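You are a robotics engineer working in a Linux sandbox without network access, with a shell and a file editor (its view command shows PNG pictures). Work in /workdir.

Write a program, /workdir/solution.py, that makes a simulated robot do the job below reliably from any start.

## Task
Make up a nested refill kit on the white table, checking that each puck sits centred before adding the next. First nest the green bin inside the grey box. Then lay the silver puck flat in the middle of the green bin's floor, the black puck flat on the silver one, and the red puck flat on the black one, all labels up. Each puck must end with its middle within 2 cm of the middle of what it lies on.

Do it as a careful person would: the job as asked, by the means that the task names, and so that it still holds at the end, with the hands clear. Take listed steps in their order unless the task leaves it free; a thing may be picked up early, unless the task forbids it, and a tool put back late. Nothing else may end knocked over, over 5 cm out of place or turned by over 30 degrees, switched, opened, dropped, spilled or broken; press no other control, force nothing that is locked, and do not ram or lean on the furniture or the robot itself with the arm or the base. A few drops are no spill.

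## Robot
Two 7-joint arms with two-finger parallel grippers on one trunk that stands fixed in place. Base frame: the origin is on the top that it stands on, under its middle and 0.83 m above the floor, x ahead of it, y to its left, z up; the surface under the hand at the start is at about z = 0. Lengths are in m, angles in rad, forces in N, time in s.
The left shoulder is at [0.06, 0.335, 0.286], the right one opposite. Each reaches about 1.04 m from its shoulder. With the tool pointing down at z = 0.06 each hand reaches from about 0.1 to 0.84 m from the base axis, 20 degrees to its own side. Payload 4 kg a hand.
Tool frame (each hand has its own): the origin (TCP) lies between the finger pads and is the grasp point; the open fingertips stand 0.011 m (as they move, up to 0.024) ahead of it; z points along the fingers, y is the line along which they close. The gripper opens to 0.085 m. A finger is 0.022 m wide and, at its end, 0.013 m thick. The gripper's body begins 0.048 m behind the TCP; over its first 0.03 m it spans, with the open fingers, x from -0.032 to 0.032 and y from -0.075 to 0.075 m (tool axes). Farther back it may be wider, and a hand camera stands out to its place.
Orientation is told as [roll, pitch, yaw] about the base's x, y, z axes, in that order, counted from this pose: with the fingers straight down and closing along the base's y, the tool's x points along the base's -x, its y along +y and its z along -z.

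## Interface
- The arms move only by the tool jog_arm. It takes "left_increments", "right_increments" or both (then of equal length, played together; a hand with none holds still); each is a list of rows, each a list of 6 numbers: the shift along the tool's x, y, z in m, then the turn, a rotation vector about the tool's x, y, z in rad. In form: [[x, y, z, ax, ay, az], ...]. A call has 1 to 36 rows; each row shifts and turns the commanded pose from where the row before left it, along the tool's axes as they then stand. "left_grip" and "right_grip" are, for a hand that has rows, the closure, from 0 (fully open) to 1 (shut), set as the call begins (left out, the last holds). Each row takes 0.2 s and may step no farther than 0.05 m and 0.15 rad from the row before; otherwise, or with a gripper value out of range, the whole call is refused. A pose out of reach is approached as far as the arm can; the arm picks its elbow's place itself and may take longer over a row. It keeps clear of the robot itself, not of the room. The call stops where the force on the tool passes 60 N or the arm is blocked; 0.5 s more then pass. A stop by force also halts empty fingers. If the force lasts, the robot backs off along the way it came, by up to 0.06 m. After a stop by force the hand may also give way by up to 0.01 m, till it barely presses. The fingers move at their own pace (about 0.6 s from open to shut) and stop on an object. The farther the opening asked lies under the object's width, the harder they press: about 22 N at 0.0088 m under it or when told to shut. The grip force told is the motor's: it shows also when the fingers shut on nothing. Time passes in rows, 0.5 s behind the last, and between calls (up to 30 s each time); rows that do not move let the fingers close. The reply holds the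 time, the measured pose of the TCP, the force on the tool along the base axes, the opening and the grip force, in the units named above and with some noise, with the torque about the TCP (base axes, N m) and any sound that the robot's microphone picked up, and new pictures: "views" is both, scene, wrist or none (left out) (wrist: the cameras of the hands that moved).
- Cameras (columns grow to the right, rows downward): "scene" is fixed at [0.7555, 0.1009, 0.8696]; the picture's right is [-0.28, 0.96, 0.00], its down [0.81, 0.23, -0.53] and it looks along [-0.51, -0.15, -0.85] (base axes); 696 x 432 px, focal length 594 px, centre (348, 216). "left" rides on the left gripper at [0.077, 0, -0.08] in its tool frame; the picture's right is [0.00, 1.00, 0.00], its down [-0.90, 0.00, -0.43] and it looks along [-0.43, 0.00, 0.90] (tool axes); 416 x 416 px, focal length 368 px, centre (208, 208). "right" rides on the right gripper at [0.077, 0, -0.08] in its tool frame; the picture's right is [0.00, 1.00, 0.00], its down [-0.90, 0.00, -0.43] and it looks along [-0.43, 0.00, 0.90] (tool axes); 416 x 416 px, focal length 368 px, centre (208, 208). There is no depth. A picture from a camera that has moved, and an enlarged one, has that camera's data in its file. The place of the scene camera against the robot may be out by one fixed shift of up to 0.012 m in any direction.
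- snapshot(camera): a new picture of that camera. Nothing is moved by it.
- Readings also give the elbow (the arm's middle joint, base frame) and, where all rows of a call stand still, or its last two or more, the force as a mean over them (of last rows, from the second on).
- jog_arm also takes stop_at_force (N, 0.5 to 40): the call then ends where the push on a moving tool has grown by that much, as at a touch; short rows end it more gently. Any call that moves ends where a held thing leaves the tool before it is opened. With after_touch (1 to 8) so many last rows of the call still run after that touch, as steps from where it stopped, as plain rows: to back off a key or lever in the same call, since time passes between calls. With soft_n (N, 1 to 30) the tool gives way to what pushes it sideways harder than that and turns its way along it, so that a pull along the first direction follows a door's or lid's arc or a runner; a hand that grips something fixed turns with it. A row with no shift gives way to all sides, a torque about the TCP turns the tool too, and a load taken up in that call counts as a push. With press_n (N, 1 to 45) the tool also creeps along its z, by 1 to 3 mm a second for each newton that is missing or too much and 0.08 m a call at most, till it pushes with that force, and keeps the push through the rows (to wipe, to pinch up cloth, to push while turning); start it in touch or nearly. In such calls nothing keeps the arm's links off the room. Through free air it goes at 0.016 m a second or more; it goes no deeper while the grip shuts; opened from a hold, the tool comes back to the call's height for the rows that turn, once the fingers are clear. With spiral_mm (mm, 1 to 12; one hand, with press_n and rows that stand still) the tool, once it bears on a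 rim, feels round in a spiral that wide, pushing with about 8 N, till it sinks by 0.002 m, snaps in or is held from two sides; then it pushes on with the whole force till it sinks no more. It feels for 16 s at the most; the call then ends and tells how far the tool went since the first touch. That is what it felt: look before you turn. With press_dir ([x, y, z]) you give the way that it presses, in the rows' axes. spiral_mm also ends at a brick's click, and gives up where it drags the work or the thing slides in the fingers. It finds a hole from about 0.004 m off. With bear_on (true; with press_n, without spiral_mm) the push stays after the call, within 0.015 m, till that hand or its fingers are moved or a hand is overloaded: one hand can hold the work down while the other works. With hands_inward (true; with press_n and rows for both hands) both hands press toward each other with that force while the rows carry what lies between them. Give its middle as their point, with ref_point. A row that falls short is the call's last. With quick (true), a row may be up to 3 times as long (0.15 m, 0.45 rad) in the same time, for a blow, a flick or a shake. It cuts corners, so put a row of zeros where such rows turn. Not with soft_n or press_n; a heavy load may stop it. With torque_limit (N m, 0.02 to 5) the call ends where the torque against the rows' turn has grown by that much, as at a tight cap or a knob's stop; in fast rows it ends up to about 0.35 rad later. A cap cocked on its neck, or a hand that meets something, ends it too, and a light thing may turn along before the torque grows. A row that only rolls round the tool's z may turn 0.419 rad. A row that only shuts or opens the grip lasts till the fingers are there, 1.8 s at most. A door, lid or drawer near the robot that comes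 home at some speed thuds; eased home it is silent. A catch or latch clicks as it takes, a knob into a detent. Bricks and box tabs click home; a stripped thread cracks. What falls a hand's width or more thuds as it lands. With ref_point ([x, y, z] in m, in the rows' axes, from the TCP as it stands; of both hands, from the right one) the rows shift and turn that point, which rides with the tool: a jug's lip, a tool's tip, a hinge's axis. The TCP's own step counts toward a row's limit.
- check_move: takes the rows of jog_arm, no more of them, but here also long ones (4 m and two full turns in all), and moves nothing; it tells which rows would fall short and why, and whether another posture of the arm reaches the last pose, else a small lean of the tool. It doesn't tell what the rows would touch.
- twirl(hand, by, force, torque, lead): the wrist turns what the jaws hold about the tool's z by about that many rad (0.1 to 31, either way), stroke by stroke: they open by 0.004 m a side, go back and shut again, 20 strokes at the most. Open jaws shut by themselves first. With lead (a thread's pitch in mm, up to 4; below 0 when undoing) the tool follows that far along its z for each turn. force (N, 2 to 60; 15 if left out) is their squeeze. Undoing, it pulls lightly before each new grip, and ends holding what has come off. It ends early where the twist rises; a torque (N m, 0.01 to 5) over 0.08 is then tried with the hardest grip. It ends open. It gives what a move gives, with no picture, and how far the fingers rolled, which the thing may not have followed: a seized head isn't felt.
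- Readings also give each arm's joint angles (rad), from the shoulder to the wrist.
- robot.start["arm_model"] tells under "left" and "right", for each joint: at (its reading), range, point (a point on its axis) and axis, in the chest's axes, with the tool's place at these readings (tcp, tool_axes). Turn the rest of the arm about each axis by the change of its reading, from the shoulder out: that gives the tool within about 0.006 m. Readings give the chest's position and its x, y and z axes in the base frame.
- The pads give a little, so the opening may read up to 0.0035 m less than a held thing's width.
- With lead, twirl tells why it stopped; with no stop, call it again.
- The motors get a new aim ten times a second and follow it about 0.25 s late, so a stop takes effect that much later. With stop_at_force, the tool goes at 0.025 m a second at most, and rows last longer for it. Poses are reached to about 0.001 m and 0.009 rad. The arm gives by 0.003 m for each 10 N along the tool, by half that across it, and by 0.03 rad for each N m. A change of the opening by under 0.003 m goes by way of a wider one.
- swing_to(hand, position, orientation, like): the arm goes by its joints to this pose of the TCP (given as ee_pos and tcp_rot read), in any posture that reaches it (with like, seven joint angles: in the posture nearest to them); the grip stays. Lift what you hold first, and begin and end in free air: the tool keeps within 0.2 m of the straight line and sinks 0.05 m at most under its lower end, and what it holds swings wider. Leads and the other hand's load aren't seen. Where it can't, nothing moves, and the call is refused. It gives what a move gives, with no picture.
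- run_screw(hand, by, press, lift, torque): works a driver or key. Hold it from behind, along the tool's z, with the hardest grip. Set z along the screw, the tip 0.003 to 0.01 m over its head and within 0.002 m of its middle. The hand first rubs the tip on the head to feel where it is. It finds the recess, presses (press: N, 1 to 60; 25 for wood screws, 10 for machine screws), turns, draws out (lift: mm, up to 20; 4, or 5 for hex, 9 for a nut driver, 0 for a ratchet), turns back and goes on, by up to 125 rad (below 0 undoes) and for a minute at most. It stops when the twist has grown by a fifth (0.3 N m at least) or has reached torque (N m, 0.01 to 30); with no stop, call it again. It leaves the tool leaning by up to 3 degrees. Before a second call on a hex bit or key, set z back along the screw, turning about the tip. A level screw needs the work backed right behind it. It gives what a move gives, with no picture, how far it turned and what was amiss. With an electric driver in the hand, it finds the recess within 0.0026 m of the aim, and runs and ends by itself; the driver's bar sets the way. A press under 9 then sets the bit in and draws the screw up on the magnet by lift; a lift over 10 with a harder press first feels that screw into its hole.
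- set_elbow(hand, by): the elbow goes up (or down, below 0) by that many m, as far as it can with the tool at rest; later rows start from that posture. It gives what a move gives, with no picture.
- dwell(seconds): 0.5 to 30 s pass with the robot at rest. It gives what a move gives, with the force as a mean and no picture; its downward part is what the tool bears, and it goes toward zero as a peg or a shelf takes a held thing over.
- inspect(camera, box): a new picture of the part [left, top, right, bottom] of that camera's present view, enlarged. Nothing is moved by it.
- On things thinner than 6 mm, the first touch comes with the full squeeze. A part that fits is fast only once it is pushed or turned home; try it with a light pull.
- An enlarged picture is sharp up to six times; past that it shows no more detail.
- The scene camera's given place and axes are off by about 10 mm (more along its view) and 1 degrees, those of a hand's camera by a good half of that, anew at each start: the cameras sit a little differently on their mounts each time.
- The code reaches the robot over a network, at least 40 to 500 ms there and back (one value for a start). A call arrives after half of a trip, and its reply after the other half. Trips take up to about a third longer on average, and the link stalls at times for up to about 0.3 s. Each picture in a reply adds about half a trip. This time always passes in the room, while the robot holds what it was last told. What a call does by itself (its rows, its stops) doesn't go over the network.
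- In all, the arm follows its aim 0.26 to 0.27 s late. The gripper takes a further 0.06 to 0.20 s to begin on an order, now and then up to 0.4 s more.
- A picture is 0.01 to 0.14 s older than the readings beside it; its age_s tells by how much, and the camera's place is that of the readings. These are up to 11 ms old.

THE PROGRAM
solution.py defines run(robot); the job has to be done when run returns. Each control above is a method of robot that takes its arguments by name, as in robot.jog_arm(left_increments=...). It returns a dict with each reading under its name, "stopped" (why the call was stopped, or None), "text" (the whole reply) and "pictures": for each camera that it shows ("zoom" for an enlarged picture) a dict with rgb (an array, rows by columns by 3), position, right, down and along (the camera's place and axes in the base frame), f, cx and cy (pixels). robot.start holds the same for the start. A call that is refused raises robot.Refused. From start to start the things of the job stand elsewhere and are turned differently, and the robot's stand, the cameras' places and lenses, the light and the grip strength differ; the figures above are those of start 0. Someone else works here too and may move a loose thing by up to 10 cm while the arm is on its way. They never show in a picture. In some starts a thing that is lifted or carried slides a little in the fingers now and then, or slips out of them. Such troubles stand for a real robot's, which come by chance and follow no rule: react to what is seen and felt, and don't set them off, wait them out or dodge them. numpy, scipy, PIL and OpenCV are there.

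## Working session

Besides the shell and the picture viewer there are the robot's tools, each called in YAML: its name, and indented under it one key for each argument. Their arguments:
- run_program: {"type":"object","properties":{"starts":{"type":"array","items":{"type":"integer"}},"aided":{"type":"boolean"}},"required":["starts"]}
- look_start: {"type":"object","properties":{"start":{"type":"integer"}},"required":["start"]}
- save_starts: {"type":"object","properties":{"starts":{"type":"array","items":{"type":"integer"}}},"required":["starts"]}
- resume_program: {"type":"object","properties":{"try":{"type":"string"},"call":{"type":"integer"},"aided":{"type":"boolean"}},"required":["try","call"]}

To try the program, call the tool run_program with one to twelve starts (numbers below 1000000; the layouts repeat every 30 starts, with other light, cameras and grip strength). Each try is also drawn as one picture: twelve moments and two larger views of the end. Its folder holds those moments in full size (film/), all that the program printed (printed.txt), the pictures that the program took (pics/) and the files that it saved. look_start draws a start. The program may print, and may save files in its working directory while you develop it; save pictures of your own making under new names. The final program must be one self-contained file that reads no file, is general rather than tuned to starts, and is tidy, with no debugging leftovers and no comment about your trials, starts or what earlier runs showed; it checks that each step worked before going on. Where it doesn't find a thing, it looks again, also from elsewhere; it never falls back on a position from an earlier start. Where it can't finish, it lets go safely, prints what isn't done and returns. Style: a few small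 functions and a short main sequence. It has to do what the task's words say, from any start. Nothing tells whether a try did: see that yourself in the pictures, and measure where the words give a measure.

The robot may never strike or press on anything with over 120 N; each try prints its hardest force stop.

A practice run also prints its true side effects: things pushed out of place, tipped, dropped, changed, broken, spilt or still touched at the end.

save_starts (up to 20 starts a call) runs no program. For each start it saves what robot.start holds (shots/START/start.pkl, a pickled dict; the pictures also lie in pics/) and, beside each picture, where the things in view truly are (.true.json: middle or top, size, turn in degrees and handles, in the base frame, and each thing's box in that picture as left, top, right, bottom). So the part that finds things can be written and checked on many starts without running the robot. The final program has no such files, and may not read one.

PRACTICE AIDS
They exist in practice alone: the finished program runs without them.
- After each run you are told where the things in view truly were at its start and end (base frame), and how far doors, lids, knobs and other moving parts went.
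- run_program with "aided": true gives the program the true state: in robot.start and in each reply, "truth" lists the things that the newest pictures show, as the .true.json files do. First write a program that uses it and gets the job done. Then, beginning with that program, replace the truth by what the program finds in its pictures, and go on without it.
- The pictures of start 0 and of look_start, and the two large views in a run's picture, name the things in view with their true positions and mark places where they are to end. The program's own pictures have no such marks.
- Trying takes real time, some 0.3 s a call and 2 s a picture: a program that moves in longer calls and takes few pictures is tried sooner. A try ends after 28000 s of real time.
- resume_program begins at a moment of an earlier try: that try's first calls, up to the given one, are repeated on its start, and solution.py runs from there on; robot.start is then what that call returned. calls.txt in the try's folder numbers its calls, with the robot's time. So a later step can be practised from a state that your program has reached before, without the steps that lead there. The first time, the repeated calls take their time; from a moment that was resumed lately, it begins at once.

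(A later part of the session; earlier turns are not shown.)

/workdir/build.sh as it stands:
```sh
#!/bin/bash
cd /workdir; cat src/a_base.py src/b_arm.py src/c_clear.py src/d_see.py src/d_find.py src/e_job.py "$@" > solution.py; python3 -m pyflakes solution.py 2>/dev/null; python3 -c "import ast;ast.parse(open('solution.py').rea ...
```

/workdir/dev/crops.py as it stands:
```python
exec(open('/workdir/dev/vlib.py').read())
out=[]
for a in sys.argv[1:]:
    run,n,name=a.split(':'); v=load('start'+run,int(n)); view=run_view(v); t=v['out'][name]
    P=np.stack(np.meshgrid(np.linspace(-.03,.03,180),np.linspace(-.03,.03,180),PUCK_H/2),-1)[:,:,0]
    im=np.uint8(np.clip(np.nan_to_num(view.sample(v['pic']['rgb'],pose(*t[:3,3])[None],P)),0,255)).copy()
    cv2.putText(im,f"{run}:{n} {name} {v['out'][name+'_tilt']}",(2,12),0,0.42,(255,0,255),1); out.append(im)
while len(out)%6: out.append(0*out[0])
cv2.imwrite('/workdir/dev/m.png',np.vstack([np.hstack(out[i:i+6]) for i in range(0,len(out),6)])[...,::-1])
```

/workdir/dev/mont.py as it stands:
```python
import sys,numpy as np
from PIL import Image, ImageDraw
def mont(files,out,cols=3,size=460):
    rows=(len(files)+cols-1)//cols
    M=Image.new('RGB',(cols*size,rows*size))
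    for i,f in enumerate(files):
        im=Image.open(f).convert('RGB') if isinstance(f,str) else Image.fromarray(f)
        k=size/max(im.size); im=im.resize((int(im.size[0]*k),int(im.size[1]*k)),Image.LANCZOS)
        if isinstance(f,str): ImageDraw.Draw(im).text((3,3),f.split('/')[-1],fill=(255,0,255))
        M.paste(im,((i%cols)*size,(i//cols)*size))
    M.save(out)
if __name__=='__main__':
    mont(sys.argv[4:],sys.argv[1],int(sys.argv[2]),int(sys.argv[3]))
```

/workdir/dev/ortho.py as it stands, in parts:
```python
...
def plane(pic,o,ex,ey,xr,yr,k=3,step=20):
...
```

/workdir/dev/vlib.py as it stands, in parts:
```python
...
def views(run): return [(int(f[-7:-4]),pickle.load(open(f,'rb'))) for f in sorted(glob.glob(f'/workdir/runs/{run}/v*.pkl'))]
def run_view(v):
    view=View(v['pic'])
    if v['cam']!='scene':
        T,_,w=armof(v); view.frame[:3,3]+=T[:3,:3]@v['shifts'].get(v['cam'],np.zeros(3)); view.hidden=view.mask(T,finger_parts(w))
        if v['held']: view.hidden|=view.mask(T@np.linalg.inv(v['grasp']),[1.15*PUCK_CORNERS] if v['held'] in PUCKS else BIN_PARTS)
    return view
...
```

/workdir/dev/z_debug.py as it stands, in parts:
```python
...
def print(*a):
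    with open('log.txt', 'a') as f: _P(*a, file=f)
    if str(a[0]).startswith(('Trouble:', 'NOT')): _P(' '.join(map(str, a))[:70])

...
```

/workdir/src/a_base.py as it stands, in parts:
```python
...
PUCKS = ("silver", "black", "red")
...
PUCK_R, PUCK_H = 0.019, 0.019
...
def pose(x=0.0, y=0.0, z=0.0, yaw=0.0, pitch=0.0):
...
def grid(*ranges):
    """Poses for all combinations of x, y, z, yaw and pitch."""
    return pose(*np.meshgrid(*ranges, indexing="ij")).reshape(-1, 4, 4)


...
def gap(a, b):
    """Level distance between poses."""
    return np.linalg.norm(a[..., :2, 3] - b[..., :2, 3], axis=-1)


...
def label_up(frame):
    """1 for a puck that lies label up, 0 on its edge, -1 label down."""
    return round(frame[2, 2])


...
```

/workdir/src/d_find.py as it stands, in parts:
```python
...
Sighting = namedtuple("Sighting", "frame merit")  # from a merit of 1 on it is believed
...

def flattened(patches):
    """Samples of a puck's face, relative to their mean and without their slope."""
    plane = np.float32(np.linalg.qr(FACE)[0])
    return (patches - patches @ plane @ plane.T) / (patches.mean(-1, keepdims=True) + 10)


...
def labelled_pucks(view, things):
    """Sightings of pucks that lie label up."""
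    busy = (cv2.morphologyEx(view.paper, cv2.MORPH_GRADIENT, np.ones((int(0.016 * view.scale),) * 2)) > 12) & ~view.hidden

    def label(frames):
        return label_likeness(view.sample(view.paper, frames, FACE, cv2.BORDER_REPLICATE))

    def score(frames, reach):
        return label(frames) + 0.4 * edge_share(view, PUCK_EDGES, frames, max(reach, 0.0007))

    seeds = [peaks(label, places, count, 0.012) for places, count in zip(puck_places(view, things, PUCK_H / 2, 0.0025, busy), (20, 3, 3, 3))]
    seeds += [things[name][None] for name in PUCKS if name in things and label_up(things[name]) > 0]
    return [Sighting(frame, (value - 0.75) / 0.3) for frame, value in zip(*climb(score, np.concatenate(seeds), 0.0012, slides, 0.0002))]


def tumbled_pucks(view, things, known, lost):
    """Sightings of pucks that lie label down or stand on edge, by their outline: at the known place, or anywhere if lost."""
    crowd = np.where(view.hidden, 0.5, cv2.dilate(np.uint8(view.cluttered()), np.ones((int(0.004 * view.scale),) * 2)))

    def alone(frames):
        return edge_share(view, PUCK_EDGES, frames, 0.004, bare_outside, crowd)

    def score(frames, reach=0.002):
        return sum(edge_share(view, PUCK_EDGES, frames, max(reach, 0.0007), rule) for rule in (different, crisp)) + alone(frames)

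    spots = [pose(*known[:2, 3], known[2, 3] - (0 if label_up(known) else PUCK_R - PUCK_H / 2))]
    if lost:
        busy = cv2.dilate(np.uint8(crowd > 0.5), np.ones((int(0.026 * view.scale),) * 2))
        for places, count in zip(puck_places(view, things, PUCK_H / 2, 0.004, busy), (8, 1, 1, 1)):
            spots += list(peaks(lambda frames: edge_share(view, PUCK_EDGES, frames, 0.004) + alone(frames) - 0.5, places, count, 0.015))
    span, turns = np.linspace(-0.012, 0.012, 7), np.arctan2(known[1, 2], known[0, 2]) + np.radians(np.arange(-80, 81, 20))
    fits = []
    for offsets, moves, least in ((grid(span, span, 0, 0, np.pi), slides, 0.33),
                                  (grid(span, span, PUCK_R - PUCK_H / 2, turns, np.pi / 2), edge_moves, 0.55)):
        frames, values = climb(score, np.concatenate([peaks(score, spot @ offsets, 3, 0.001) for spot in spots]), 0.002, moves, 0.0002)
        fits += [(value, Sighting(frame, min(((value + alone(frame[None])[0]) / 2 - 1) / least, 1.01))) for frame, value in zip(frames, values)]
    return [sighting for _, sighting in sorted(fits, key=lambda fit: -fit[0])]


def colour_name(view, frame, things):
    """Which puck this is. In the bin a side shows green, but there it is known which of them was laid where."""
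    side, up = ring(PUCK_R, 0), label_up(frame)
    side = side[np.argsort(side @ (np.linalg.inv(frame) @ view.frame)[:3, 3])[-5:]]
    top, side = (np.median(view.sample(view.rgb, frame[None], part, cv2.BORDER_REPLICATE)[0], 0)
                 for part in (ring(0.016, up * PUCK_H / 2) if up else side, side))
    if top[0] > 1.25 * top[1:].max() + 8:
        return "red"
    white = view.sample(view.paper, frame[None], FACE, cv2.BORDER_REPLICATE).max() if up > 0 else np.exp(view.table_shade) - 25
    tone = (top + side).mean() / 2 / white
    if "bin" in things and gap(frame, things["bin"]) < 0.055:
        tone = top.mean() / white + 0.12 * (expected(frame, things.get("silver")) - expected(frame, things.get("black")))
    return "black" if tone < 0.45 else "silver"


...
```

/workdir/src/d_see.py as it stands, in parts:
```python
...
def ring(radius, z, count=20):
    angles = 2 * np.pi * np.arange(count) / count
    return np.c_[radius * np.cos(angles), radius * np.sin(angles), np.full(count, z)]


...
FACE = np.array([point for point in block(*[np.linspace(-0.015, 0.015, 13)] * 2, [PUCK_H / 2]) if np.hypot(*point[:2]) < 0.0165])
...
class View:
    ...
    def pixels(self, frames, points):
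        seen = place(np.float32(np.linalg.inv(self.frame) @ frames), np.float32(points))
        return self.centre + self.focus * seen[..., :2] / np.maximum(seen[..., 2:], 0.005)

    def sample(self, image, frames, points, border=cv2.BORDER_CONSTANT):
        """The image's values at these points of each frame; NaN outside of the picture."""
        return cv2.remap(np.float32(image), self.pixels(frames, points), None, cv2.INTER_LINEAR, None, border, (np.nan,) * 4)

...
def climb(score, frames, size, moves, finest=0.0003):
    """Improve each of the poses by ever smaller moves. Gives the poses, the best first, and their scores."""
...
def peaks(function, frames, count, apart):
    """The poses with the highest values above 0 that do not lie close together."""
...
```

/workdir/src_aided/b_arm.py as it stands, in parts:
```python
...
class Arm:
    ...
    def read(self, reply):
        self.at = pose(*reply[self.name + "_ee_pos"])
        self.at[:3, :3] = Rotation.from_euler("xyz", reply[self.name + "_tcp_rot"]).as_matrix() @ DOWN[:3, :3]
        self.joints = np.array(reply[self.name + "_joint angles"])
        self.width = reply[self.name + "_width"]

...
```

View /workdir/dev/m.png

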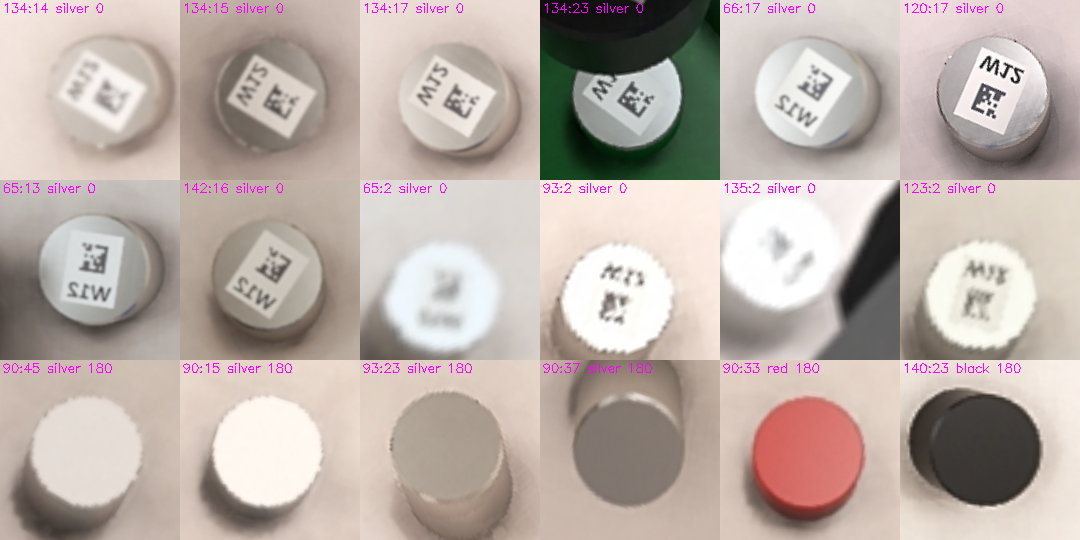

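```bash
cd /workdir && cat > dev/t33.py <<'EOF'
exec(open('/workdir/dev/vlib.py').read())
from collections import defaultdict
R=defaultdict(list)
CORE=FACE[np.hypot(*FACE[:,:2].T)<0.0105]; print(len(CORE),len(FACE))
def ink(view,F):
    p=view.sample(view.paper,F,CORE,cv2.BORDER_REPLICATE); plane=np.float32(np.linalg.qr(CORE)[0])
    return ((p-p@plane@plane.T)/(p.mean(-1,keepdims=True)+10)).std(-1)
for run in [d.split('/')[-1] for d in sorted(glob.glob('/workdir/runs/01[0-9]_*'))]:
    for n,v in views(run):
        if v['cam']=='scene' or n<1: continue
        view=None
        for name in PUCKS:
            t=v['out'].get(name); tilt=v['out'].get(name+'_tilt')
            if t is None or name==v['held'] or tilt not in (0,180) or (tilt==0 and name!='silver'): continue
            if view is None: view=run_view(v)
            px=view.pixels(t[None],ring(0.02,0.01))[0]
            if px.min()<0 or px.max()>415 or view.hidden[np.int32(px[:,1]),np.int32(px[:,0])].any(): continue
            if name=='silver' and tilt==0 and ('black' in v['known'] and gap(v['known']['black'],t)<0.02): continue
            L=ink(view,t@grid(np.linspace(-.003,.003,3),np.linspace(-.003,.003,3),0,0,0))
            R[name,tilt,view.frame[2,3]>0.4].append((round(float(L.min() if tilt==0 else L.max()),3),round(float(np.median(L)),3),run[9:],n))
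for k in sorted(R):
    r=sorted(R[k]); print(k,len(r),r[:8] if k[1]==0 else r[-8:])
EOF
export OMP_NUM_THREADS=1 OPENBLAS_NUM_THREADS=1; python3 dev/t33.py
```

```text
57 137
('black', 180, np.False_) 3 [(0.006, 0.004, '140', 23), (0.009, 0.007, '140', 25), (0.01, 0.009, '140', 24)]
('red', 180, np.False_) 6 [(0.003, 0.002, '90', 33), (0.01, 0.009, '120', 37), (0.021, 0.016, '90', 36), (0.031, 0.01, '120', 35), (0.035, 0.031, '90', 37), (0.047, 0.006, '90', 32)]
('silver', 0, np.False_) 203 [(0.033, 0.045, '130', 5), (0.042, 0.063, '65', 10), (0.042, 0.064, '65', 9), (0.048, 0.06, '134', 14), (0.049, 0.054, '62', 22), (0.049, 0.063, '126', 9), (0.052, 0.065, '126', 10), (0.053, 0.07, '138', 13)]
('silver', 0, np.True_) 21 [(0.039, 0.045, '138', 2), (0.047, 0.066, '135', 2), (0.054, 0.067, '125', 2), (0.056, 0.058, '65', 2), (0.056, 0.064, '136', 5), (0.056, 0.09, '121', 18), (0.06, 0.066, '93', 2), (0.066, 0.075, '124', 13)]
('silver', 180, np.False_) 13 [(0.004, 0.002, '90', 43), (0.005, 0.004, '90', 39), (0.006, 0.005, '93', 23), (0.007, 0.004, '90', 44), (0.008, 0.001, '90', 36), (0.008, 0.006, '90', 14), (0.008, 0.006, '93', 24), (0.011, 0.003, '90', 37)]
('silver', 180, np.True_) 4 [(0.002, 0.002, '93', 29), (0.003, 0.002, '93', 16), (0.004, 0.002, '93', 21), (0.005, 0.002, '93', 15)]
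```

```bash
cd /workdir && python3 - <<'EOF'
p='src/d_find.py'; s=open(p).read()
s=s.replace('''def flattened(patches):
    """Samples of a puck's face, relative to their mean and without their slope."""
    plane = np.float32(np.linalg.qr(FACE)[0])
    return (patches - patches @ plane @ plane.T) / (patches.mean(-1, keepdims=True) + 10)
''','''def flattened(patches, points=FACE):
    """Samples of a puck's face, relative to their mean and without their slope."""
    plane = np.float32(np.linalg.qr(points)[0])
    return (patches - patches @ plane @ plane.T) / (patches.mean(-1, keepdims=True) + 10)


def printed(view, frame):
    """Whether the middle of a flat puck's upper face shows any print."""
    core = FACE[np.hypot(FACE[:, 0], FACE[:, 1]) < 0.0105]
    patch = view.sample(view.paper, pose(*frame[:3, 3])[None], core, cv2.BORDER_REPLICATE)
    return flattened(patch, core).std() * patch.mean() > 4.5
''')
s=s.replace('''    return [Sighting(frame, (value - 0.75) / 0.3) for frame, value in zip(*climb(score, np.concatenate(seeds), 0.0012, slides, 0.0002))]
''','''    fits = zip(*climb(score, np.concatenate(seeds), 0.0012, slides, 0.0002))
    return [Sighting(frame, (value - 0.75) / 0.3) for frame, value in fits if printed(view, frame)]
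''')
old=s[s.index("    fits = []\n    for offsets, moves, least in"):s.index("def colour_name(")]
new='''    fits = []
    for offsets, moves, least in ((grid(span, span, 0, 0, np.pi), slides, 0.33),
                                  (grid(span, span, PUCK_R - PUCK_H / 2, turns, np.pi / 2), edge_moves, 0.55)):
        seeds = np.concatenate([peaks(score, spot @ offsets, 3, 0.001) for spot in spots])
        for frame, value in zip(*climb(score, seeds, 0.002, moves, 0.0002)):
            merit = min(((value + alone(frame[None])[0]) / 2 - 1) / least, 1.01)
            fits.append((value, Sighting(pose(*frame[:3, 3]) if label_up(frame) and printed(view, frame) else frame, merit)))
    return [sighting for _, sighting in sorted(fits, key=lambda fit: -fit[0])]


'''
s=s.replace(old,new)
s=s.replace('''def tumbled_pucks(view, things, known, lost):
    """Sightings of pucks that lie label down or stand on edge, by their outline: at the known place, or anywhere if lost."""''','''def outlined_pucks(view, things, known, lost):
    """Sightings of pucks that lie flat or stand on edge, by their outline: at the known place, or anywhere if lost."""''').replace("tumbled_pucks","outlined_pucks")
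open(p,'w').write(s)
EOF
cat dev/t30.py; grep -vE "z0.5[0-9] (binder|box|bin) " runs/013_start140/log.txt | cut -c1-110 | sed -n 18,48p
```

```text
exec(open('/workdir/dev/vlib.py').read())
from multiprocessing import Pool
_T,_L=tumbled_pucks,labelled_pucks; CACHE={}
def tumbled_pucks(view,*a):
    if CACHE.get('v') is not view: CACHE.update(v=view,r=_T(view,*a))
    return CACHE['r']
def job(run):
    L=[]; last={}
    for n,v in views(run):
        last.update(v['out'])
        if v['held'] or v['cam']=='scene' or (not run.startswith('011') and n>5 and not(run.endswith('35') and n>33)) or n>50: continue
        v,view=any_view(run,n)
        if armof(v)[0][2,3]<0.06: continue
        th={k:f for k,f in v['known'].items() if k in('bin','box')}
        if run.endswith('93') and n>=33: last['red']=v['known']['red']; last['red_tilt']=180; last['silver']=v['known']['silver']; last['silver_tilt']=180;last['black']=v['known']['black']; last['black_tilt']=90
        for k in PUCKS:
            if k not in last: continue
            tr,tilt=last[k],last[k+'_tilt']; f,m=find(view,th,k,True)
            vis=edge_share(view,PUCK_EDGES,tr[None],0.002,bare_outside,1.0*view.hidden)[0]
            L.append(dict(tag=f"{run[9:]}:{n} z{view.frame[2,3]:.2f} {k} t{tilt}",run=run,n=n,f=f,m=m,vis=vis,tilt=tilt,d=np.linalg.norm((f-tr)[:3,3]) if f is not None else 9,up=label_up(f) if f is not None else None,near=gap(view.frame,tr)))
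    return L
if __name__=='__main__':
    with Pool(2) as p: R=sum(p.map(job,['011_start90','011_start93','009_start35','010_start60','010_start71','009_start54','011_start96','011_start104','010_start66']),[])
    F=lambda A:' | '.join(f"{r['tag']} u{r['up']} d{r['d']*1000:.0f}" for r in A)
    for tl in (0,90,180):
        A=[r for r in R if abs(r['tilt']-tl)<15 and r['vis']>0.9 and r['near']<0.4]; want={0:1,90:0,180:-1}[tl]
        print(tl,len(A),'ok',sum(r['d']<0.025 and r['up']==want for r in A)); print('  attitude',F([r for r in A if r['d']<0.025 and r['up']!=want])); print('  missed',F([r for r in A if r['f'] is None]))
    print('ghosts',F([r for r in R if r['f'] is not None and r['d']>0.025]))
  v11 z0.27 bin m4.2 at [0.378 0.072 0.004] up1 err [-1. -3.  0.] tilt 0
  v12 z0.32 box m2.4 at [0.381 0.069 0.   ] up1 err [-1. -1.  0.] tilt None
  v12 z0.32 bin m4.2 at [0.379 0.072 0.004] up1 err [ 0. -3.  0.] tilt 0
plan silver right cost 5.2 w 0.066 pitch 0 to [0.37  0.073 0.033] t=87.6 call 34
  v13 z0.22 silver m2.3 at [ 0.35  -0.129  0.01 ] up1 err [-1. -3.  0.] tilt 0
  v14 z0.17 silver m2.4 at [ 0.35  -0.128  0.01 ] up1 err [-1. -2.  0.] tilt 0
  v15 z0.22 bin m3.5 at [0.379 0.072 0.004] up1 err [ 0. -3.  0.] tilt 0
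  v16 z0.17 bin m3.0 at [0.379 0.073 0.004] up1 err [-0. -2.  0.] tilt 0
release silver [-0.  1. -1.] 0.0379
  v17 z0.22 silver m2.5 at [0.368 0.077 0.016] up1 err [-1. -2.  0.] tilt 0
plan black left cost 5.5 w 0.066 pitch -8 to [0.368 0.075 0.053] t=137.8 call 53
  v18 z0.20 black m2.7 at [ 0.182 -0.164  0.01 ] up1 err [-0.  0.  0.] tilt 0
  v19 z0.15 black m2.7 at [ 0.182 -0.164  0.01 ] up1 err [-0.  0.  0.] tilt 0
Trouble: stopped in row 7 (left hand): the held thing left the tool; the commanded pose is now the measured on
  v20 z0.31 black m2.8 at [ 0.182 -0.161  0.01 ] up1 err [-1. -0.  0.] tilt 0
plan black left cost 5.3 w 0.066 pitch -8 to [0.368 0.075 0.053] t=165.1 call 67
  v21 z0.20 black m2.6 at [ 0.182 -0.161  0.01 ] up1 err [-1.  0.  0.] tilt 0
  v22 z0.15 black m2.7 at [ 0.182 -0.161  0.01 ] up1 err [-1.  0.  0.] tilt 0
Trouble: stopped in row 12 (left hand): the held thing left the tool; the commanded pose is now the measured o
  v23 z0.31 black m1.0 at [ 0.232 -0.114  0.01 ] up-1 err [-1.  0.  0.] tilt 180
plan black left cost 2.7 w 0.066 pitch 50 to [ 0.303 -0.09   0.034] t=195.1 call 83
  v24 z0.25 black m1.7 at [ 0.233 -0.114  0.01 ] up-1 err [0. 0. 0.] tilt 180
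  v25 z0.20 black m1.7 at [ 0.233 -0.113  0.01 ] up-1 err [0. 1. 0.] tilt 180
release black [ 4. -2.  2.] 0.0382
  v26 z0.15 black m1.4 at [ 0.318 -0.094  0.019] up0 err [-1.  0.  0.] tilt 90
plan black left cost 2.8 w 0.066 pitch 50 to [ 0.308 -0.19   0.028] t=225.5 call 97
  v27 z0.25 black m1.7 at [ 0.318 -0.094  0.019] up0 err [-1.  0.  0.] tilt 90
  v28 z0.20 black m1.7 at [ 0.32  -0.094  0.019] up0 err [ 1. -0.  0.] tilt 90
release black [-0. -3. -1.] 0.0376
  v29 z0.15 black m2.2 at [ 0.379 -0.173  0.01 ] up1 err [-2.  0.  0.] tilt 0
plan black left cost 5.3 w 0.066 pitch -8 to [0.368 0.075 0.053] t=259.1 call 112
```

```bash
cd /workdir && ls runs | wc -l; for d in runs/*; do f=$d/log.txt; [ -f $f ] || f=$d/printed.txt; grep -B1 -A3 "held thing left" $f | tr '\n' '|' | sed 's/the held thing left the tool; the commanded pose is now the measured one//g; s/Trouble: stopped in//g; s/ err \[[^]]*\]//g; s/  */ /g' | cut -c1-420 | sed "s#^#$(basename $d): #"; done | sed 's/\([0-9]\{3\}_start\)/\n\1/g' | grep -v "^$" | cut -c1-330; head -30 runs/013_start140/calls.txt | cut -c1-150
```

```text
54
008_start26: TROUBLE the bin is not in the fingers|TROUBLE2 stopped in row 1 (left hand): |held bin view 9 [ 0.0302 -0.0038 0.1348] tilt 0 yaw 1 0.0|TROUBLE the bin is not where it was|MOVED bin [0.267 0.332 0. ] [0.261 0.337 0. ] 82 83 tilt 0 view 10 [array([0.279, 0.39 , 0.214]), array([ 0.227, -0.363, 0.43 ])]|
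009_start32: plan bin left cost 0.85 w 0.04 pitch 8 |TROUBLE stopped in row 1 (left hand): view 13 [array([0.238, 0.494, 0.209]), array([ 0.227, -0.364, 0.43 ])]|MOVED bin [0.299 0.492 0. ] [0.265 0.475 0. ] 179 -172 tilt 0 view 13 [array([0.238, 0.495, 0.214]), array([ 0.227, -0.364, 0.43 ])]|plan bin left cost 1.22 w 0.04 pitc
009_start33: plan bin left cost 0.58 w 0.04 pitch -8 |TROUBLE stopped in row 7 (left hand): view 9 [array([0.439, 0.374, 0.192]), array([ 0.227, -0.364, 0.43 ])]|plan bin left cost 0.64 w 0.04 pitch -8 |held bin view 13 [ 0.0005 -0.0005 0.0061] tilt 1 yaw 0 0.0122|held bin view 14 [ 0.0006 -0.0004 0.0056] tilt 1 yaw 0 0.0122|
009_start35: plan red right cost 1.79 w 0.066 pitch -16 |TROUBLE stopped in row 7 (right hand): view 34 [array([0.152, 0.473, 0.43 ]), array([ 0.253, -0.305, 0.151])]|MOVED black [ 0.216 -0.015 0.036] [ 0.325 -0.442 0.01 ] 0 0 tilt 180 view 34 [array([0.152, 0.473, 0.43 ]), array([ 0.253, -0.305, 0.156])]|MOVED black [ 0.325 -0.
009_start41: plan silver left cost 2.47 w 0.066 pitch 8 |TROUBLE stopped in row 7 (left hand): view 27 [array([0.49 , 0.321, 0.128]), array([ 0.227, -0.364, 0.43 ])]|MOVED silver [0.49 0.319 0.01 ] [0.474 0.327 0.01 ] 0 0 tilt 0 view 27 [array([0.489, 0.321, 0.15 ]), array([ 0.227, -0.364, 0.43 ])]|plan silver left cost 2.47 w 0
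010_start60:  v17 z0.18 silver m1.9 at [ 0.59 -0.045 0.01 ] up1 tilt 0| row 11 (right hand): | v18 z0.33 silver m1.1 at [0.491 0.015 0.01 ] up1 tilt 10|plan silver right cost 2.2 w 0.066 pitch 0 to [0.215 0.03 0.033] t=0 call 62| v19 z0.23 silver m1.9 at [0.492 0.016 0.01 ] up1 tilt 10| v20 z0.18 silver m1.4 at [0.491 0.015 0.01
010_start62:  v15 z0.18 silver m1.9 at [ 0.444 -0.068 0.01 ] up1 tilt 0| row 9 (left hand): | v16 z0.33 silver m1.0 at [ 0.42 -0.079 0.01 ] up1 tilt 0 MISS| v17 z0.50 silver m1.5 at [ 0.413 -0.082 0.01 ] up1 tilt 0|plan silver left cost 2.3 w 0.066 pitch 0 to [ 0.235 -0.114 0.033] t=173.7 call 61|--| v19 z0.18 silver m2.2 at [ 0
012_start120:  v14 z0.18 silver m2.0 at [ 0.543 -0.115 0.01 ] up1 tilt 0| row 7 (right hand): | v15 z0.33 silver m2.2 at [ 0.545 -0.113 0.01 ] up1 tilt 0|plan silver right cost 5.1 w 0.066 pitch 0 to [0.219 0.028 0.033] t=120.5 call 49| v16 z0.23 silver m2.0 at [ 0.544 -0.114 0.01 ] up1 tilt 0|--| v27 z0.19 red m2.7 at [ 0.307 -
012_start124:  v26 z0.15 red m2.7 at [ 0.29 -0.303 0.01 ] up1 tilt 0| row 19 (left hand): | v27 z0.34 red m0.0| v28 z0.52 red m2.0 at [ 0.225 -0.103 0.01 ] up1 tilt 0|plan red left cost 1.7 w 0.066 pitch -8 to [0.168 0.083 0.072] t=267.0 call 99|--| v30 z0.16 red m2.7 at [ 0.227 -0.107 0.01 ] up1 tilt 0| row 7 (left hand): | v31
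012_start131:  v21 z0.13 black m2.6 at [0.026 0.446 0.01 ] up1 tilt 0| row 7 (left hand): | v22 z0.33 black m2.7 at [0.039 0.453 0.01 ] up1 tilt 0|plan black left cost 7.0 w 0.066 pitch -32 to [0.221 0.525 0.055] t=154.8 call 70| v23 z0.18 black m2.7 at [0.041 0.452 0.01 ] up1 tilt 0|
013_start134:  v13 z0.17 silver m2.1 at [0.423 0.009 0.01 ] up1 tilt 0| row 1 (left hand): | v14 z0.32 silver m1.0 at [ 0.388 -0.025 0.01 ] up-1 tilt 0|plan silver left cost 2.8 w 0.066 pitch 50 to [ 0.434 -0.08 0.034] t=144.8 call 50| v15 z0.25 silver m1.1 at [ 0.383 -0.023 0.01 ] up1 tilt 0|
013_start135:  v19 z0.16 black m2.7 at [ 0.261 -0.127 0.01 ] up1 tilt 0| row 10 (right hand): | v20 z0.32 black m2.1 at [ 0.266 -0.081 0.01 ] up1 tilt 0|plan black right cost 5.9 w 0.066 pitch -8 to [0.167 0.1 0.053] t=159.2 call 68| v21 z0.21 black m2.7 at [ 0.266 -0.082 0.01 ] up1 tilt 0|
013_start140:  v19 z0.15 black m2.7 at [ 0.182 -0.164 0.01 ] up1 tilt 0| row 7 (left hand): | v20 z0.31 black m2.8 at [ 0.182 -0.161 0.01 ] up1 tilt 0|plan black left cost 5.3 w 0.066 pitch -8 to [0.368 0.075 0.053] t=165.1 call 67| v21 z0.20 black m2.6 at [ 0.182 -0.161 0.01 ] up1 tilt 0| v22 z0.15 black m2.7 at [ 0.182 -0.161 
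1 1.1 s jog_arm
2 2.8 s jog_arm
3 5.6 s swing_to
4 5.8 s snapshot
5 12.2 s swing_to
6 12.4 s snapshot
7 18.4 s swing_to
8 18.6 s snapshot
9 26.5 s swing_to
10 26.6 s snapshot
11 35.3 s swing_to
12 35.5 s snapshot
13 43.5 s jog_arm
14 43.8 s snapshot
15 48.9 s jog_arm
16 49.0 s snapshot
17 53.3 s jog_arm
18 59.5 s jog_arm
19 59.7 s snapshot
20 63.1 s jog_arm
21 63.3 s snapshot
22 68.0 s jog_arm
23 68.2 s snapshot
24 70.7 s jog_arm
25 72.8 s jog_arm
26 76.3 s jog_arm
27 76.5 s snapshot
28 78.5 s jog_arm
29 81.5 s jog_arm
30 82.6 s jog_arm
```

```bash
cd /workdir && sed -i 's/tumbled_pucks/outlined_pucks/g' dev/t30.py && export OMP_NUM_THREADS=1 OPENBLAS_NUM_THREADS=1; ./build.sh dev/z_debug.py; python3 dev/t30.py | cut -c1-700; nohup sh -c 'python3 dev/mock.py "range(0,30,2)" "[None]" down > dev/mock_c.txt 2>&1; python3 dev/mock.py "range(1,30,2)" "[None]" edge > dev/mock_d.txt 2>&1' >/dev/null 2>&1 &
```

```text
 1274  7579 61761 solution.py
0 67 ok 65
  attitude 90:20 z0.16 red t0 u-1 d2
  missed 35:34 z0.21 red t0 uNone d9000
90 36 ok 25
  attitude 90:9 z0.32 silver t90 u1 d10 | 90:29 z0.50 red t90 u1 d15 | 93:9 z0.52 silver t90 u1 d10
  missed 90:12 z0.26 silver t90 uNone d9000 | 90:13 z0.21 silver t90 uNone d9000 | 90:28 z0.50 red t90 uNone d9000 | 93:8 z0.34 silver t90 uNone d9000 | 93:10 z0.52 silver t90 uNone d9000 | 93:12 z0.22 silver t90 uNone d9000 | 93:21 z0.52 black t90 uNone d9000 | 93:35 z0.52 black t90 uNone d9000
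180 36 ok 32
  attitude 
  missed 90:44 z0.16 silver t180 uNone d9000
ghosts 93:21 z0.52 silver t180 u1 d182 | 93:35 z0.52 silver t180 u1 d181 | 93:36 z0.52 red t180 u1 d314
```

run_program:
  starts: [144,145,146,147,148,149,150,151,152,153,154,155]
  aided: true

```text
start 144: the program ran to its end; ended at 247 s after 104 calls; force stops 0; side effects: none; picture: runs/014_start144/film.png
truly, at the start (base frame, m): parts bin middle [0.185, 0.724, 0.036], turned -29.0 degrees; spare box top [0.2, 0.479, 0.004], turned -88.0 degrees; puck middle [0.43, 0.467, 0.01], turned -97.0 degrees; first green parts bin top [0.184, 0.724, 0.003], turned -29.0 degrees; puck middle [0.182, 0.28, 0.01], turned 74.0 degrees; puck middle [0.279, 0.168, 0.01], turned -52.0 degrees; hex key set middle [0.55, 0.0, 0.014], turned -100.0 degrees; spray bottle middle [0.47, -0.22, 0.135], turned -90.0 degrees; parts box middle [0.2, 0.479, 0.03], turned -88.0 degrees; cross screwdriver middle [0.472, 0.25, 0.015], turned -84.0 degrees; sponge middle [0.28, -0.23, 0.016]
truly, at the end (base frame, m): parts bin middle [0.208, 0.48, 0.04], turned 3.0 degrees; spare box top [0.2, 0.479, 0.004], turned -88.0 degrees; puck middle [0.198, 0.479, 0.017], turned -170.0 degrees; first green parts bin top [0.207, 0.48, 0.007], turned 3.0 degrees; puck middle [0.198, 0.48, 0.036], turned -133.0 degrees; puck middle [0.198, 0.479, 0.054], turned 64.0 degrees; parts box middle [0.2, 0.479, 0.03], turned -88.0 degrees; sponge middle [0.28, -0.23, 0.016]; spray bottle middle [0.47, -0.22, 0.135], turned -90.0 degrees
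truly, parts that move: spray bottle trigger turns from 0 (shut) to 20 (open) degrees: -0 at the start, -0 to -0 on the way, -0 at the end
Trouble: stopped in row 7 (left hand): the held thing left the tool; t

start 145: the program ran to its end; ended at 227 s after 96 calls; force stops 0; side effects: none; picture: runs/014_start145/film.png
truly, at the start (base frame, m): parts bin middle [0.213, 0.303, 0.036], turned -7.0 degrees; spare box top [0.355, 0.025, 0.004], turned 175.0 degrees; puck middle [0.442, -0.16, 0.01], turned 58.0 degrees; puck middle [0.2, -0.068, 0.01], turned -67.0 degrees; puck middle [0.346, -0.221, 0.01], turned 90.0 degrees; ring binder middle [0.55, 0.5, 0.159], turned -90.0 degrees; clipboard middle [0.61, 0.249, 0.009], turned 0.0 degrees; cross screwdriver middle [0.51, -0.101, 0.015], turned -84.0 degrees; parts box middle [0.355, 0.025, 0.03], turned 175.0 degrees; hex key set middle [0.55, -0.4, 0.014], turned -100.0 degrees
truly, at the end (base frame, m): parts bin middle [0.353, 0.026, 0.04], turned -96.0 degrees; spare box top [0.355, 0.025, 0.004], turned 175.0 degrees; first green parts bin top [0.354, 0.027, 0.007], turned -96.0 degrees; puck middle [0.355, 0.035, 0.036], turned -103.0 degrees; puck middle [0.356, 0.037, 0.054], turned 90.0 degrees; spray bottle trigger middle [0.47, -0.583, 0.225], turned to -0.0 degrees (shut 0.0, open 20.0)
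truly, parts that move: spray bottle trigger turns from 0 (shut) to 20 (open) degrees: -0 at the start, -0 to -0 on the way, -0 at the end
Trouble: the silver is not in the fingers

start 146: the program ran to its end; ended at 266 s after 110 calls; force stops 0; side effects: none; picture: runs/014_start146/film.png
truly, at the start (base frame, m): parts bin middle [0.267, 0.332, 0.036], turned 82.0 degrees; spare box top [0.202, 0.114, 0.004], turned -92.0 degrees; puck middle [0.262, -0.039, 0.01], turned -142.0 degrees; first green parts bin top [0.267, 0.331, 0.003], turned 82.0 degrees; puck middle [0.051, 0.094, 0.01], turned -89.0 degrees; puck middle [0.203, -0.166, 0.01], turned 71.0 degrees; ring binder middle [0.5, 0.5, 0.159], turned -90.0 degrees; cross screwdriver middle [0.352, -0.15, 0.015], turned -84.0 degrees; parts box middle [0.202, 0.114, 0.03], turned -92.0 degrees; clipboard middle [0.452, 0.2, 0.009], turned 0.0 degrees
truly, at the end (base frame, m): parts bin middle [0.202, 0.113, 0.04], turned -2.0 degrees; spare box top [0.202, 0.114, 0.004], turned -92.0 degrees; puck middle [0.189, 0.11, 0.017], turned -167.0 degrees; first green parts bin top [0.201, 0.113, 0.007], turned -2.0 degrees; puck middle [0.189, 0.111, 0.036], turned 124.0 degrees; puck middle [0.187, 0.112, 0.054], turned 116.0 degrees; spray bottle trigger middle [0.42, -0.583, 0.225], turned to -0.0 degrees (shut 0.0, open 20.0); ring binder middle [0.5, 0.5, 0.159], turned -90.0 degrees
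truly, parts that move: spray bottle trigger turns from 0 (shut) to 20 (open) degrees: -0 at the start, -0 to -0 on the way, -0 at the end
Trouble: the silver is not in the fingers

start 147: the program ran to its end; ended at 205 s after 91 calls; force stops 0; side effects: none; picture: runs/014_start147/film.png
truly, at the start (base frame, m): parts bin middle [0.363, 0.282, 0.036], turned -96.0 degrees; spare box top [0.198, 0.036, 0.004], turned 13.0 degrees; puck middle [0.533, -0.243, 0.01], turned 142.0 degrees; first green parts bin top [0.363, 0.283, 0.003], turned -96.0 degrees; puck middle [0.121, -0.239, 0.01], turned -68.0 degrees; puck middle [0.255, -0.3, 0.01], turned 132.0 degrees; cross screwdriver middle [0.446, -0.2, 0.015], turned -84.0 degrees; parts box middle [0.198, 0.036, 0.03], turned 13.0 degrees; clipboard middle [0.546, 0.15, 0.009], turned 0.0 degrees; hex key set middle [0.55, -0.45, 0.014], turned -100.0 degrees; ring binder middle [0.55, 0.45, 0.159], turned -90.0 degrees
truly, at the end (base frame, m): parts bin middle [0.197, 0.035, 0.04], turned -78.0 degrees; spare box top [0.198, 0.036, 0.004], turned 13.0 degrees; puck middle [0.197, 0.043, 0.017], turned -150.0 degrees; first green parts bin top [0.197, 0.035, 0.007], turned -78.0 degrees; puck middle [0.196, 0.045, 0.036], turned -73.0 degrees; puck middle [0.199, 0.046, 0.054], turned 114.0 degrees

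start 148: the program ran to its end; ended at 253 s after 102 calls; force stops 0; side effects: none; picture: runs/014_start148/film.png
truly, at the start (base frame, m): parts bin middle [0.168, 0.569, 0.036], turned 72.0 degrees; spare box top [0.226, 0.313, 0.004], turned 169.0 degrees; puck middle [0.394, 0.002, 0.01], turned -121.0 degrees; first green parts bin top [0.167, 0.569, 0.003], turned 72.0 degrees; puck middle [0.257, 0.142, 0.01], turned 146.0 degrees; puck middle [0.315, -0.238, 0.01], turned -47.0 degrees; cross screwdriver middle [0.51, 0.033, 0.015], turned -84.0 degrees; parts box middle [0.226, 0.313, 0.03], turned 169.0 degrees
truly, at the end (base frame, m): parts bin middle [0.222, 0.314, 0.04], turned 78.0 degrees; spare box top [0.226, 0.313, 0.004], turned 169.0 degrees; puck middle [0.219, 0.304, 0.017], turned -129.0 degrees; first green parts bin top [0.222, 0.313, 0.007], turned 78.0 degrees; puck middle [0.221, 0.301, 0.036], turned -154.0 degrees; puck middle [0.219, 0.3, 0.054], turned -95.0 degrees; spray bottle trigger middle [0.47, -0.483, 0.225], turned to -0.0 degrees (shut 0.0, open 20.0); spray bottle middle [0.47, -0.52, 0.135], turned -90.0 degrees; parts box middle [0.226, 0.313, 0.03], turned 169.0 degrees; sponge middle [0.28, -0.53, 0.016]
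truly, parts that move: spray bottle trigger turns from 0 (shut) to 20 (open) degrees: -0 at the start, -0 to -0 on the way, -0 at the end
Trouble: stopped in row 14 (right hand): the held thing left the tool;

start 149: the program ran to its end; ended at 304 s after 131 calls; force stops 0; side effects: none; picture: runs/014_start149/film.png
truly, at the start (base frame, m): parts bin middle [0.306, 0.491, 0.036], turned -65.0 degrees; spare box top [0.31, 0.216, 0.004], turned -166.0 degrees; puck middle [0.443, -0.119, 0.01], turned 164.0 degrees; puck middle [0.032, -0.087, 0.01], turned -95.0 degrees; puck middle [0.306, -0.416, 0.01], turned -86.0 degrees; ring binder middle [0.55, 0.45, 0.159], turned -90.0 degrees; cross screwdriver middle [0.51, -0.137, 0.015], turned -84.0 degrees; parts box middle [0.31, 0.216, 0.03], turned -166.0 degrees
truly, at the end (base frame, m): parts bin middle [0.306, 0.217, 0.04], turned 103.0 degrees; spare box top [0.31, 0.216, 0.004], turned -166.0 degrees; puck middle [0.31, 0.204, 0.017], turned -156.0 degrees; first green parts bin top [0.307, 0.217, 0.007], turned 103.0 degrees; puck middle [0.312, 0.204, 0.036], turned -26.0 degrees; puck middle [0.315, 0.205, 0.054], turned -6.0 degrees; spray bottle trigger middle [0.47, -0.633, 0.225], turned to -0.0 degrees (shut 0.0, open 20.0)
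truly, parts that move: spray bottle trigger turns from 0 (shut) to 20 (open) degrees: -0 at the start, -0 to -0 on the way, -0 at the end
Trouble: stopped in row 10 (right hand): the held thing left the tool;
Trouble: stopped in row 12 (right hand): the held thing left the tool;

start 150: the program ran to its end; ended at 253 s after 95 calls; force stops 0; side effects: none; picture: runs/014_start150/film.png
truly, at the start (base frame, m): parts bin middle [0.308, 0.269, 0.036], turned -94.0 degrees; spare box top [0.211, 0.036, 0.004], turned -111.0 degrees; puck middle [0.543, -0.114, 0.01], turned 23.0 degrees; first green parts bin top [0.309, 0.27, 0.003], turned -94.0 degrees; puck middle [0.131, -0.155, 0.01], turned -118.0 degrees; puck middle [0.307, -0.393, 0.01], turned 77.0 degrees; cross screwdriver middle [0.46, -0.167, 0.015], turned -84.0 degrees; parts box middle [0.211, 0.036, 0.03], turned -111.0 degrees; ring binder middle [0.5, 0.45, 0.159], turned -90.0 degrees; clipboard middle [0.56, 0.183, 0.009], turned 0.0 degrees
truly, at the end (base frame, m): parts bin middle [0.207, 0.035, 0.04], turned 159.0 degrees; spare box top [0.211, 0.036, 0.004], turned -111.0 degrees; puck middle [0.215, 0.032, 0.017], turned 99.0 degrees; first green parts bin top [0.208, 0.035, 0.007], turned 159.0 degrees; puck middle [0.214, 0.031, 0.036], turned -68.0 degrees; spray bottle trigger middle [0.42, -0.633, 0.225], turned to -0.0 degrees (shut 0.0, open 20.0); ring binder middle [0.5, 0.45, 0.159], turned -90.0 degrees
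truly, parts that move: spray bottle trigger turns from 0 (shut) to 20 (open) degrees: -0 at the start, -0 to -0 on the way, -0 at the end

start 151: the program ran to its end; ended at 276 s after 114 calls; force stops 0; side effects: none; picture: runs/014_start151/film.png
truly, at the start (base frame, m): parts bin middle [0.286, 0.316, 0.036], turned 31.0 degrees; spare box top [0.213, -0.001, 0.004], turned 163.0 degrees; puck middle [0.375, -0.238, 0.01], turned -23.0 degrees; first green parts bin top [0.285, 0.316, 0.003], turned 31.0 degrees; puck middle [0.308, -0.264, 0.01], turned 179.0 degrees; ring binder middle [0.55, 0.4, 0.159], turned -90.0 degrees; clipboard middle [0.545, 0.1, 0.009], turned 0.0 degrees; cross screwdriver middle [0.445, -0.25, 0.015], turned -84.0 degrees; parts box middle [0.213, -0.001, 0.03], turned 163.0 degrees
truly, at the end (base frame, m): parts bin middle [0.209, 0.006, 0.04], turned 74.0 degrees; spare box top [0.213, -0.001, 0.004], turned 163.0 degrees; puck middle [0.206, -0.002, 0.017], turned -33.0 degrees; first green parts bin top [0.209, 0.005, 0.007], turned 74.0 degrees; puck middle [0.204, -0.001, 0.036], turned -133.0 degrees; puck middle [0.204, 0.0, 0.054], turned 109.0 degrees
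Trouble: the bin is not in the fingers

start 152: the program ran to its end; ended at 254 s after 111 calls; force stops 0; side effects: none; picture: runs/014_start152/film.png
truly, at the start (base frame, m): parts bin middle [0.302, 0.422, 0.036], turned -178.0 degrees; spare box top [0.224, -0.111, 0.004], turned 80.0 degrees; puck middle [0.443, -0.068, 0.01], turned -18.0 degrees; first green parts bin top [0.303, 0.422, 0.003], turned -178.0 degrees; puck middle [0.153, 0.016, 0.01], turned 72.0 degrees; puck middle [0.302, -0.266, 0.01], turned 125.0 degrees; ring binder middle [0.55, 0.5, 0.159], turned -90.0 degrees; cross screwdriver middle [0.51, -0.201, 0.015], turned -84.0 degrees; clipboard middle [0.61, 0.149, 0.009], turned 0.0 degrees; parts box middle [0.224, -0.111, 0.03], turned 80.0 degrees
truly, at the end (base frame, m): parts bin middle [0.225, -0.104, 0.04], turned 168.0 degrees; puck middle [0.234, -0.108, 0.017], turned -76.0 degrees; puck middle [0.234, -0.106, 0.036], turned 60.0 degrees; puck middle [0.23, -0.107, 0.054], turned 117.0 degrees; spray bottle trigger middle [0.47, -0.583, 0.225], turned to -0.0 degrees (shut 0.0, open 20.0)
truly, parts that move: spray bottle trigger turns from 0 (shut) to 20 (open) degrees: -0 at the start, -0 to -0 on the way, -0 at the end
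Trouble: the bin is not clear for the fingers
Trouble: stopped in row 7 (left hand): the held thing left the tool; t

start 153: the program ran to its end; ended at 225 s after 88 calls; force stops 0; side effects: none; picture: runs/014_start153/film.png
truly, at the start (base frame, m): parts bin middle [0.38, 0.382, 0.036], turned -6.0 degrees; spare box top [0.268, 0.126, 0.004], turned -72.0 degrees; puck middle [0.261, -0.024, 0.01], turned 15.0 degrees; first green parts bin top [0.379, 0.382, 0.003], turned -6.0 degrees; puck middle [0.119, -0.042, 0.01], turned 127.0 degrees; puck middle [0.147, -0.205, 0.01], turned 165.0 degrees; ring binder middle [0.55, 0.5, 0.159], turned -90.0 degrees; cross screwdriver middle [0.51, -0.076, 0.015], turned -84.0 degrees; parts box middle [0.268, 0.126, 0.03], turned -72.0 degrees
truly, at the end (base frame, m): parts bin middle [0.274, 0.128, 0.04], turned 19.0 degrees; spare box top [0.268, 0.126, 0.004], turned -72.0 degrees; puck middle [0.266, 0.125, 0.017], turned 9.0 degrees; first green parts bin top [0.273, 0.128, 0.007], turned 19.0 degrees; puck middle [0.267, 0.123, 0.036], turned 87.0 degrees; puck middle [0.269, 0.13, 0.054], turned 53.0 degrees; spray bottle trigger middle [0.47, -0.583, 0.225], turned to -0.0 degrees (shut 0.0, open 20.0)
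truly, parts that move: spray bottle trigger turns from 0 (shut) to 20 (open) degrees: -0 at the start, -0 to -0 on the way, -0 at the end

start 154: the program ran to its end; ended at 235 s after 89 calls; force stops 0; side effects: none; picture: runs/014_start154/film.png
truly, at the start (base frame, m): parts bin middle [0.307, 0.276, 0.036], turned 59.0 degrees; spare box top [0.182, 0.089, 0.004], turned -99.0 degrees; puck middle [0.341, -0.134, 0.01], turned -4.0 degrees; puck middle [0.119, -0.055, 0.01], turned 139.0 degrees; puck middle [0.289, -0.303, 0.01], turned 63.0 degrees; ring binder middle [0.5, 0.45, 0.159], turned -90.0 degrees; clipboard middle [0.56, 0.215, 0.009], turned 0.0 degrees; cross screwdriver middle [0.46, -0.135, 0.015], turned -84.0 degrees; parts box middle [0.182, 0.089, 0.03], turned -99.0 degrees
truly, at the end (base frame, m): parts bin middle [0.184, 0.09, 0.04], turned -9.0 degrees; spare box top [0.182, 0.089, 0.004], turned -99.0 degrees; puck middle [0.176, 0.092, 0.017], turned -14.0 degrees; first green parts bin top [0.184, 0.09, 0.007], turned -9.0 degrees; puck middle [0.174, 0.09, 0.036], turned 70.0 degrees; puck middle [0.17, 0.093, 0.054], turned 150.0 degrees; ring binder middle [0.5, 0.45, 0.159], turned -90.0 degrees
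truly, parts that move: spray bottle trigger turns from 0 (shut) to 20 (open) degrees: -0 at the start, -0 to -0 on the way, -0 at the end

start 155: the program ran to its end; ended at 231 s after 96 calls; force stops 0; side effects: none; picture: runs/014_start155/film.png
truly, at the start (base frame, m): parts bin middle [0.232, 0.393, 0.036], turned -74.0 degrees; spare box top [0.223, -0.015, 0.004], turned -84.0 degrees; puck middle [0.378, -0.062, 0.01], turned -171.0 degrees; first green parts bin top [0.231, 0.394, 0.003], turned -74.0 degrees; puck middle [0.074, -0.112, 0.01], turned 45.0 degrees; puck middle [0.204, -0.233, 0.01], turned -2.0 degrees; ring binder middle [0.55, 0.4, 0.159], turned -90.0 degrees; parts box middle [0.223, -0.015, 0.03], turned -84.0 degrees; cross screwdriver middle [0.51, -0.303, 0.015], turned -84.0 degrees; clipboard middle [0.61, 0.047, 0.009], turned 0.0 degrees
truly, at the end (base frame, m): parts bin middle [0.221, -0.011, 0.04], turned 4.0 degrees; spare box top [0.223, -0.015, 0.004], turned -84.0 degrees; puck middle [0.211, -0.012, 0.017], turned 110.0 degrees; first green parts bin top [0.221, -0.011, 0.007], turned 4.0 degrees; puck middle [0.211, -0.012, 0.036], turned 61.0 degrees; puck middle [0.209, -0.009, 0.054], turned -25.0 degrees
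```

```bash
cd /workdir && grep -E "BAD|MISS|GHOST|NOT" runs/014_*/log.txt | grep -v "binder.*GHOST" | cut -c10-150; grep -A8 "plan red" runs/014_start153/log.txt | cut -c1-100; sed -i 's/linspace(-.03,.03,180),np.linspace(-.03,.03,180)/linspace(-.04,.04,180),np.linspace(.04,-.04,180)/' dev/crops.py; python3 dev/crops.py 90:8:silver 90:9:silver 90:10:silver 90:11:silver 90:12:silver 90:13:silver 93:8:silver 93:9:silver 93:10:silver 93:11:silver 93:12:silver 93:13:silver 90:28:red 90:29:red 90:30:red 120:29:red 120:30:red 140:26:black
```

```text
start147/log.txt:  v0 z0.50 box m1.1 at [0.199 0.059 0.   ] up1 err [ 1. 23.  0.] tilt None BAD
start147/log.txt:  v5 z0.32 bin m1.1 at [0.369 0.288 0.   ] up1 err [6. 6. 0.] tilt 0 BAD
start148/log.txt:  v5 z0.33 bin m0.7 at [0.168 0.57  0.   ] up1 err [-0.  1.  0.] tilt 0 MISS
start149/log.txt:  v19 z0.23 silver m1.3 at [0.303 0.209 0.016] up1 err [-7.  5.  0.] tilt 0 BAD
start151/log.txt:  v0 z0.52 red m2.0 at [ 0.308 -0.264  0.01 ] up1 GHOST
start151/log.txt:  v1 z0.52 red m2.8 at [ 0.309 -0.264  0.01 ] up1 GHOST
start151/log.txt:  v8 z0.18 bin m0.4 at [0.211 0.342 0.   ] up1 err [-1. -2.  0.] tilt 0 MISS
start151/log.txt:  v9 z0.32 box m0.6 at [0.35  0.558 0.   ] up1 err [137. 559.   0.] tilt None MISS
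start151/log.txt:  v13 z0.32 box m1.4 at [0.218 0.008 0.   ] up1 err [5. 9. 0.] tilt None BAD
start152/log.txt:  v1 z0.51 box m1.1 at [ 0.242 -0.096  0.   ] up1 err [18. 15.  0.] tilt None BAD
start152/log.txt:  v8 z0.32 box m0.3 at [0.359 0.664 0.   ] up1 err [135. 775.   0.] tilt None MISS
start155/log.txt:  v23 z0.18 red m1.9 at [ 0.25  -0.208  0.01 ] up1 err [-7. -5.  0.] tilt 0 BAD
plan red left cost 1.7 w 0.066 pitch -8 to [0.268 0.121 0.072] t=177.8 call 70
  v23 z0.23 red m2.7 at [ 0.147 -0.204  0.01 ] up1 err [-0.  1.  0.] tilt 0
  v24 z0.18 red m2.7 at [ 0.147 -0.204  0.01 ] up1 err [0. 1. 0.] tilt 0
  v25 z0.23 bin m3.8 at [0.276 0.127 0.004] up1 err [ 2. -1.  0.] tilt 0
  v25 z0.23 black m2.8 at [0.268 0.123 0.036] up1 err [ 1. -1.  0.] tilt 0
  v26 z0.22 bin m3.7 at [0.276 0.127 0.004] up1 err [ 2. -1.  0.] tilt 0
release red [-5. -1.  2.] 0.0376
  v27 z0.23 red m2.8 at [0.27  0.13  0.055] up1 err [1. 0. 0.] tilt 0
The bin sits on the box, 1 mm off its middle.
```

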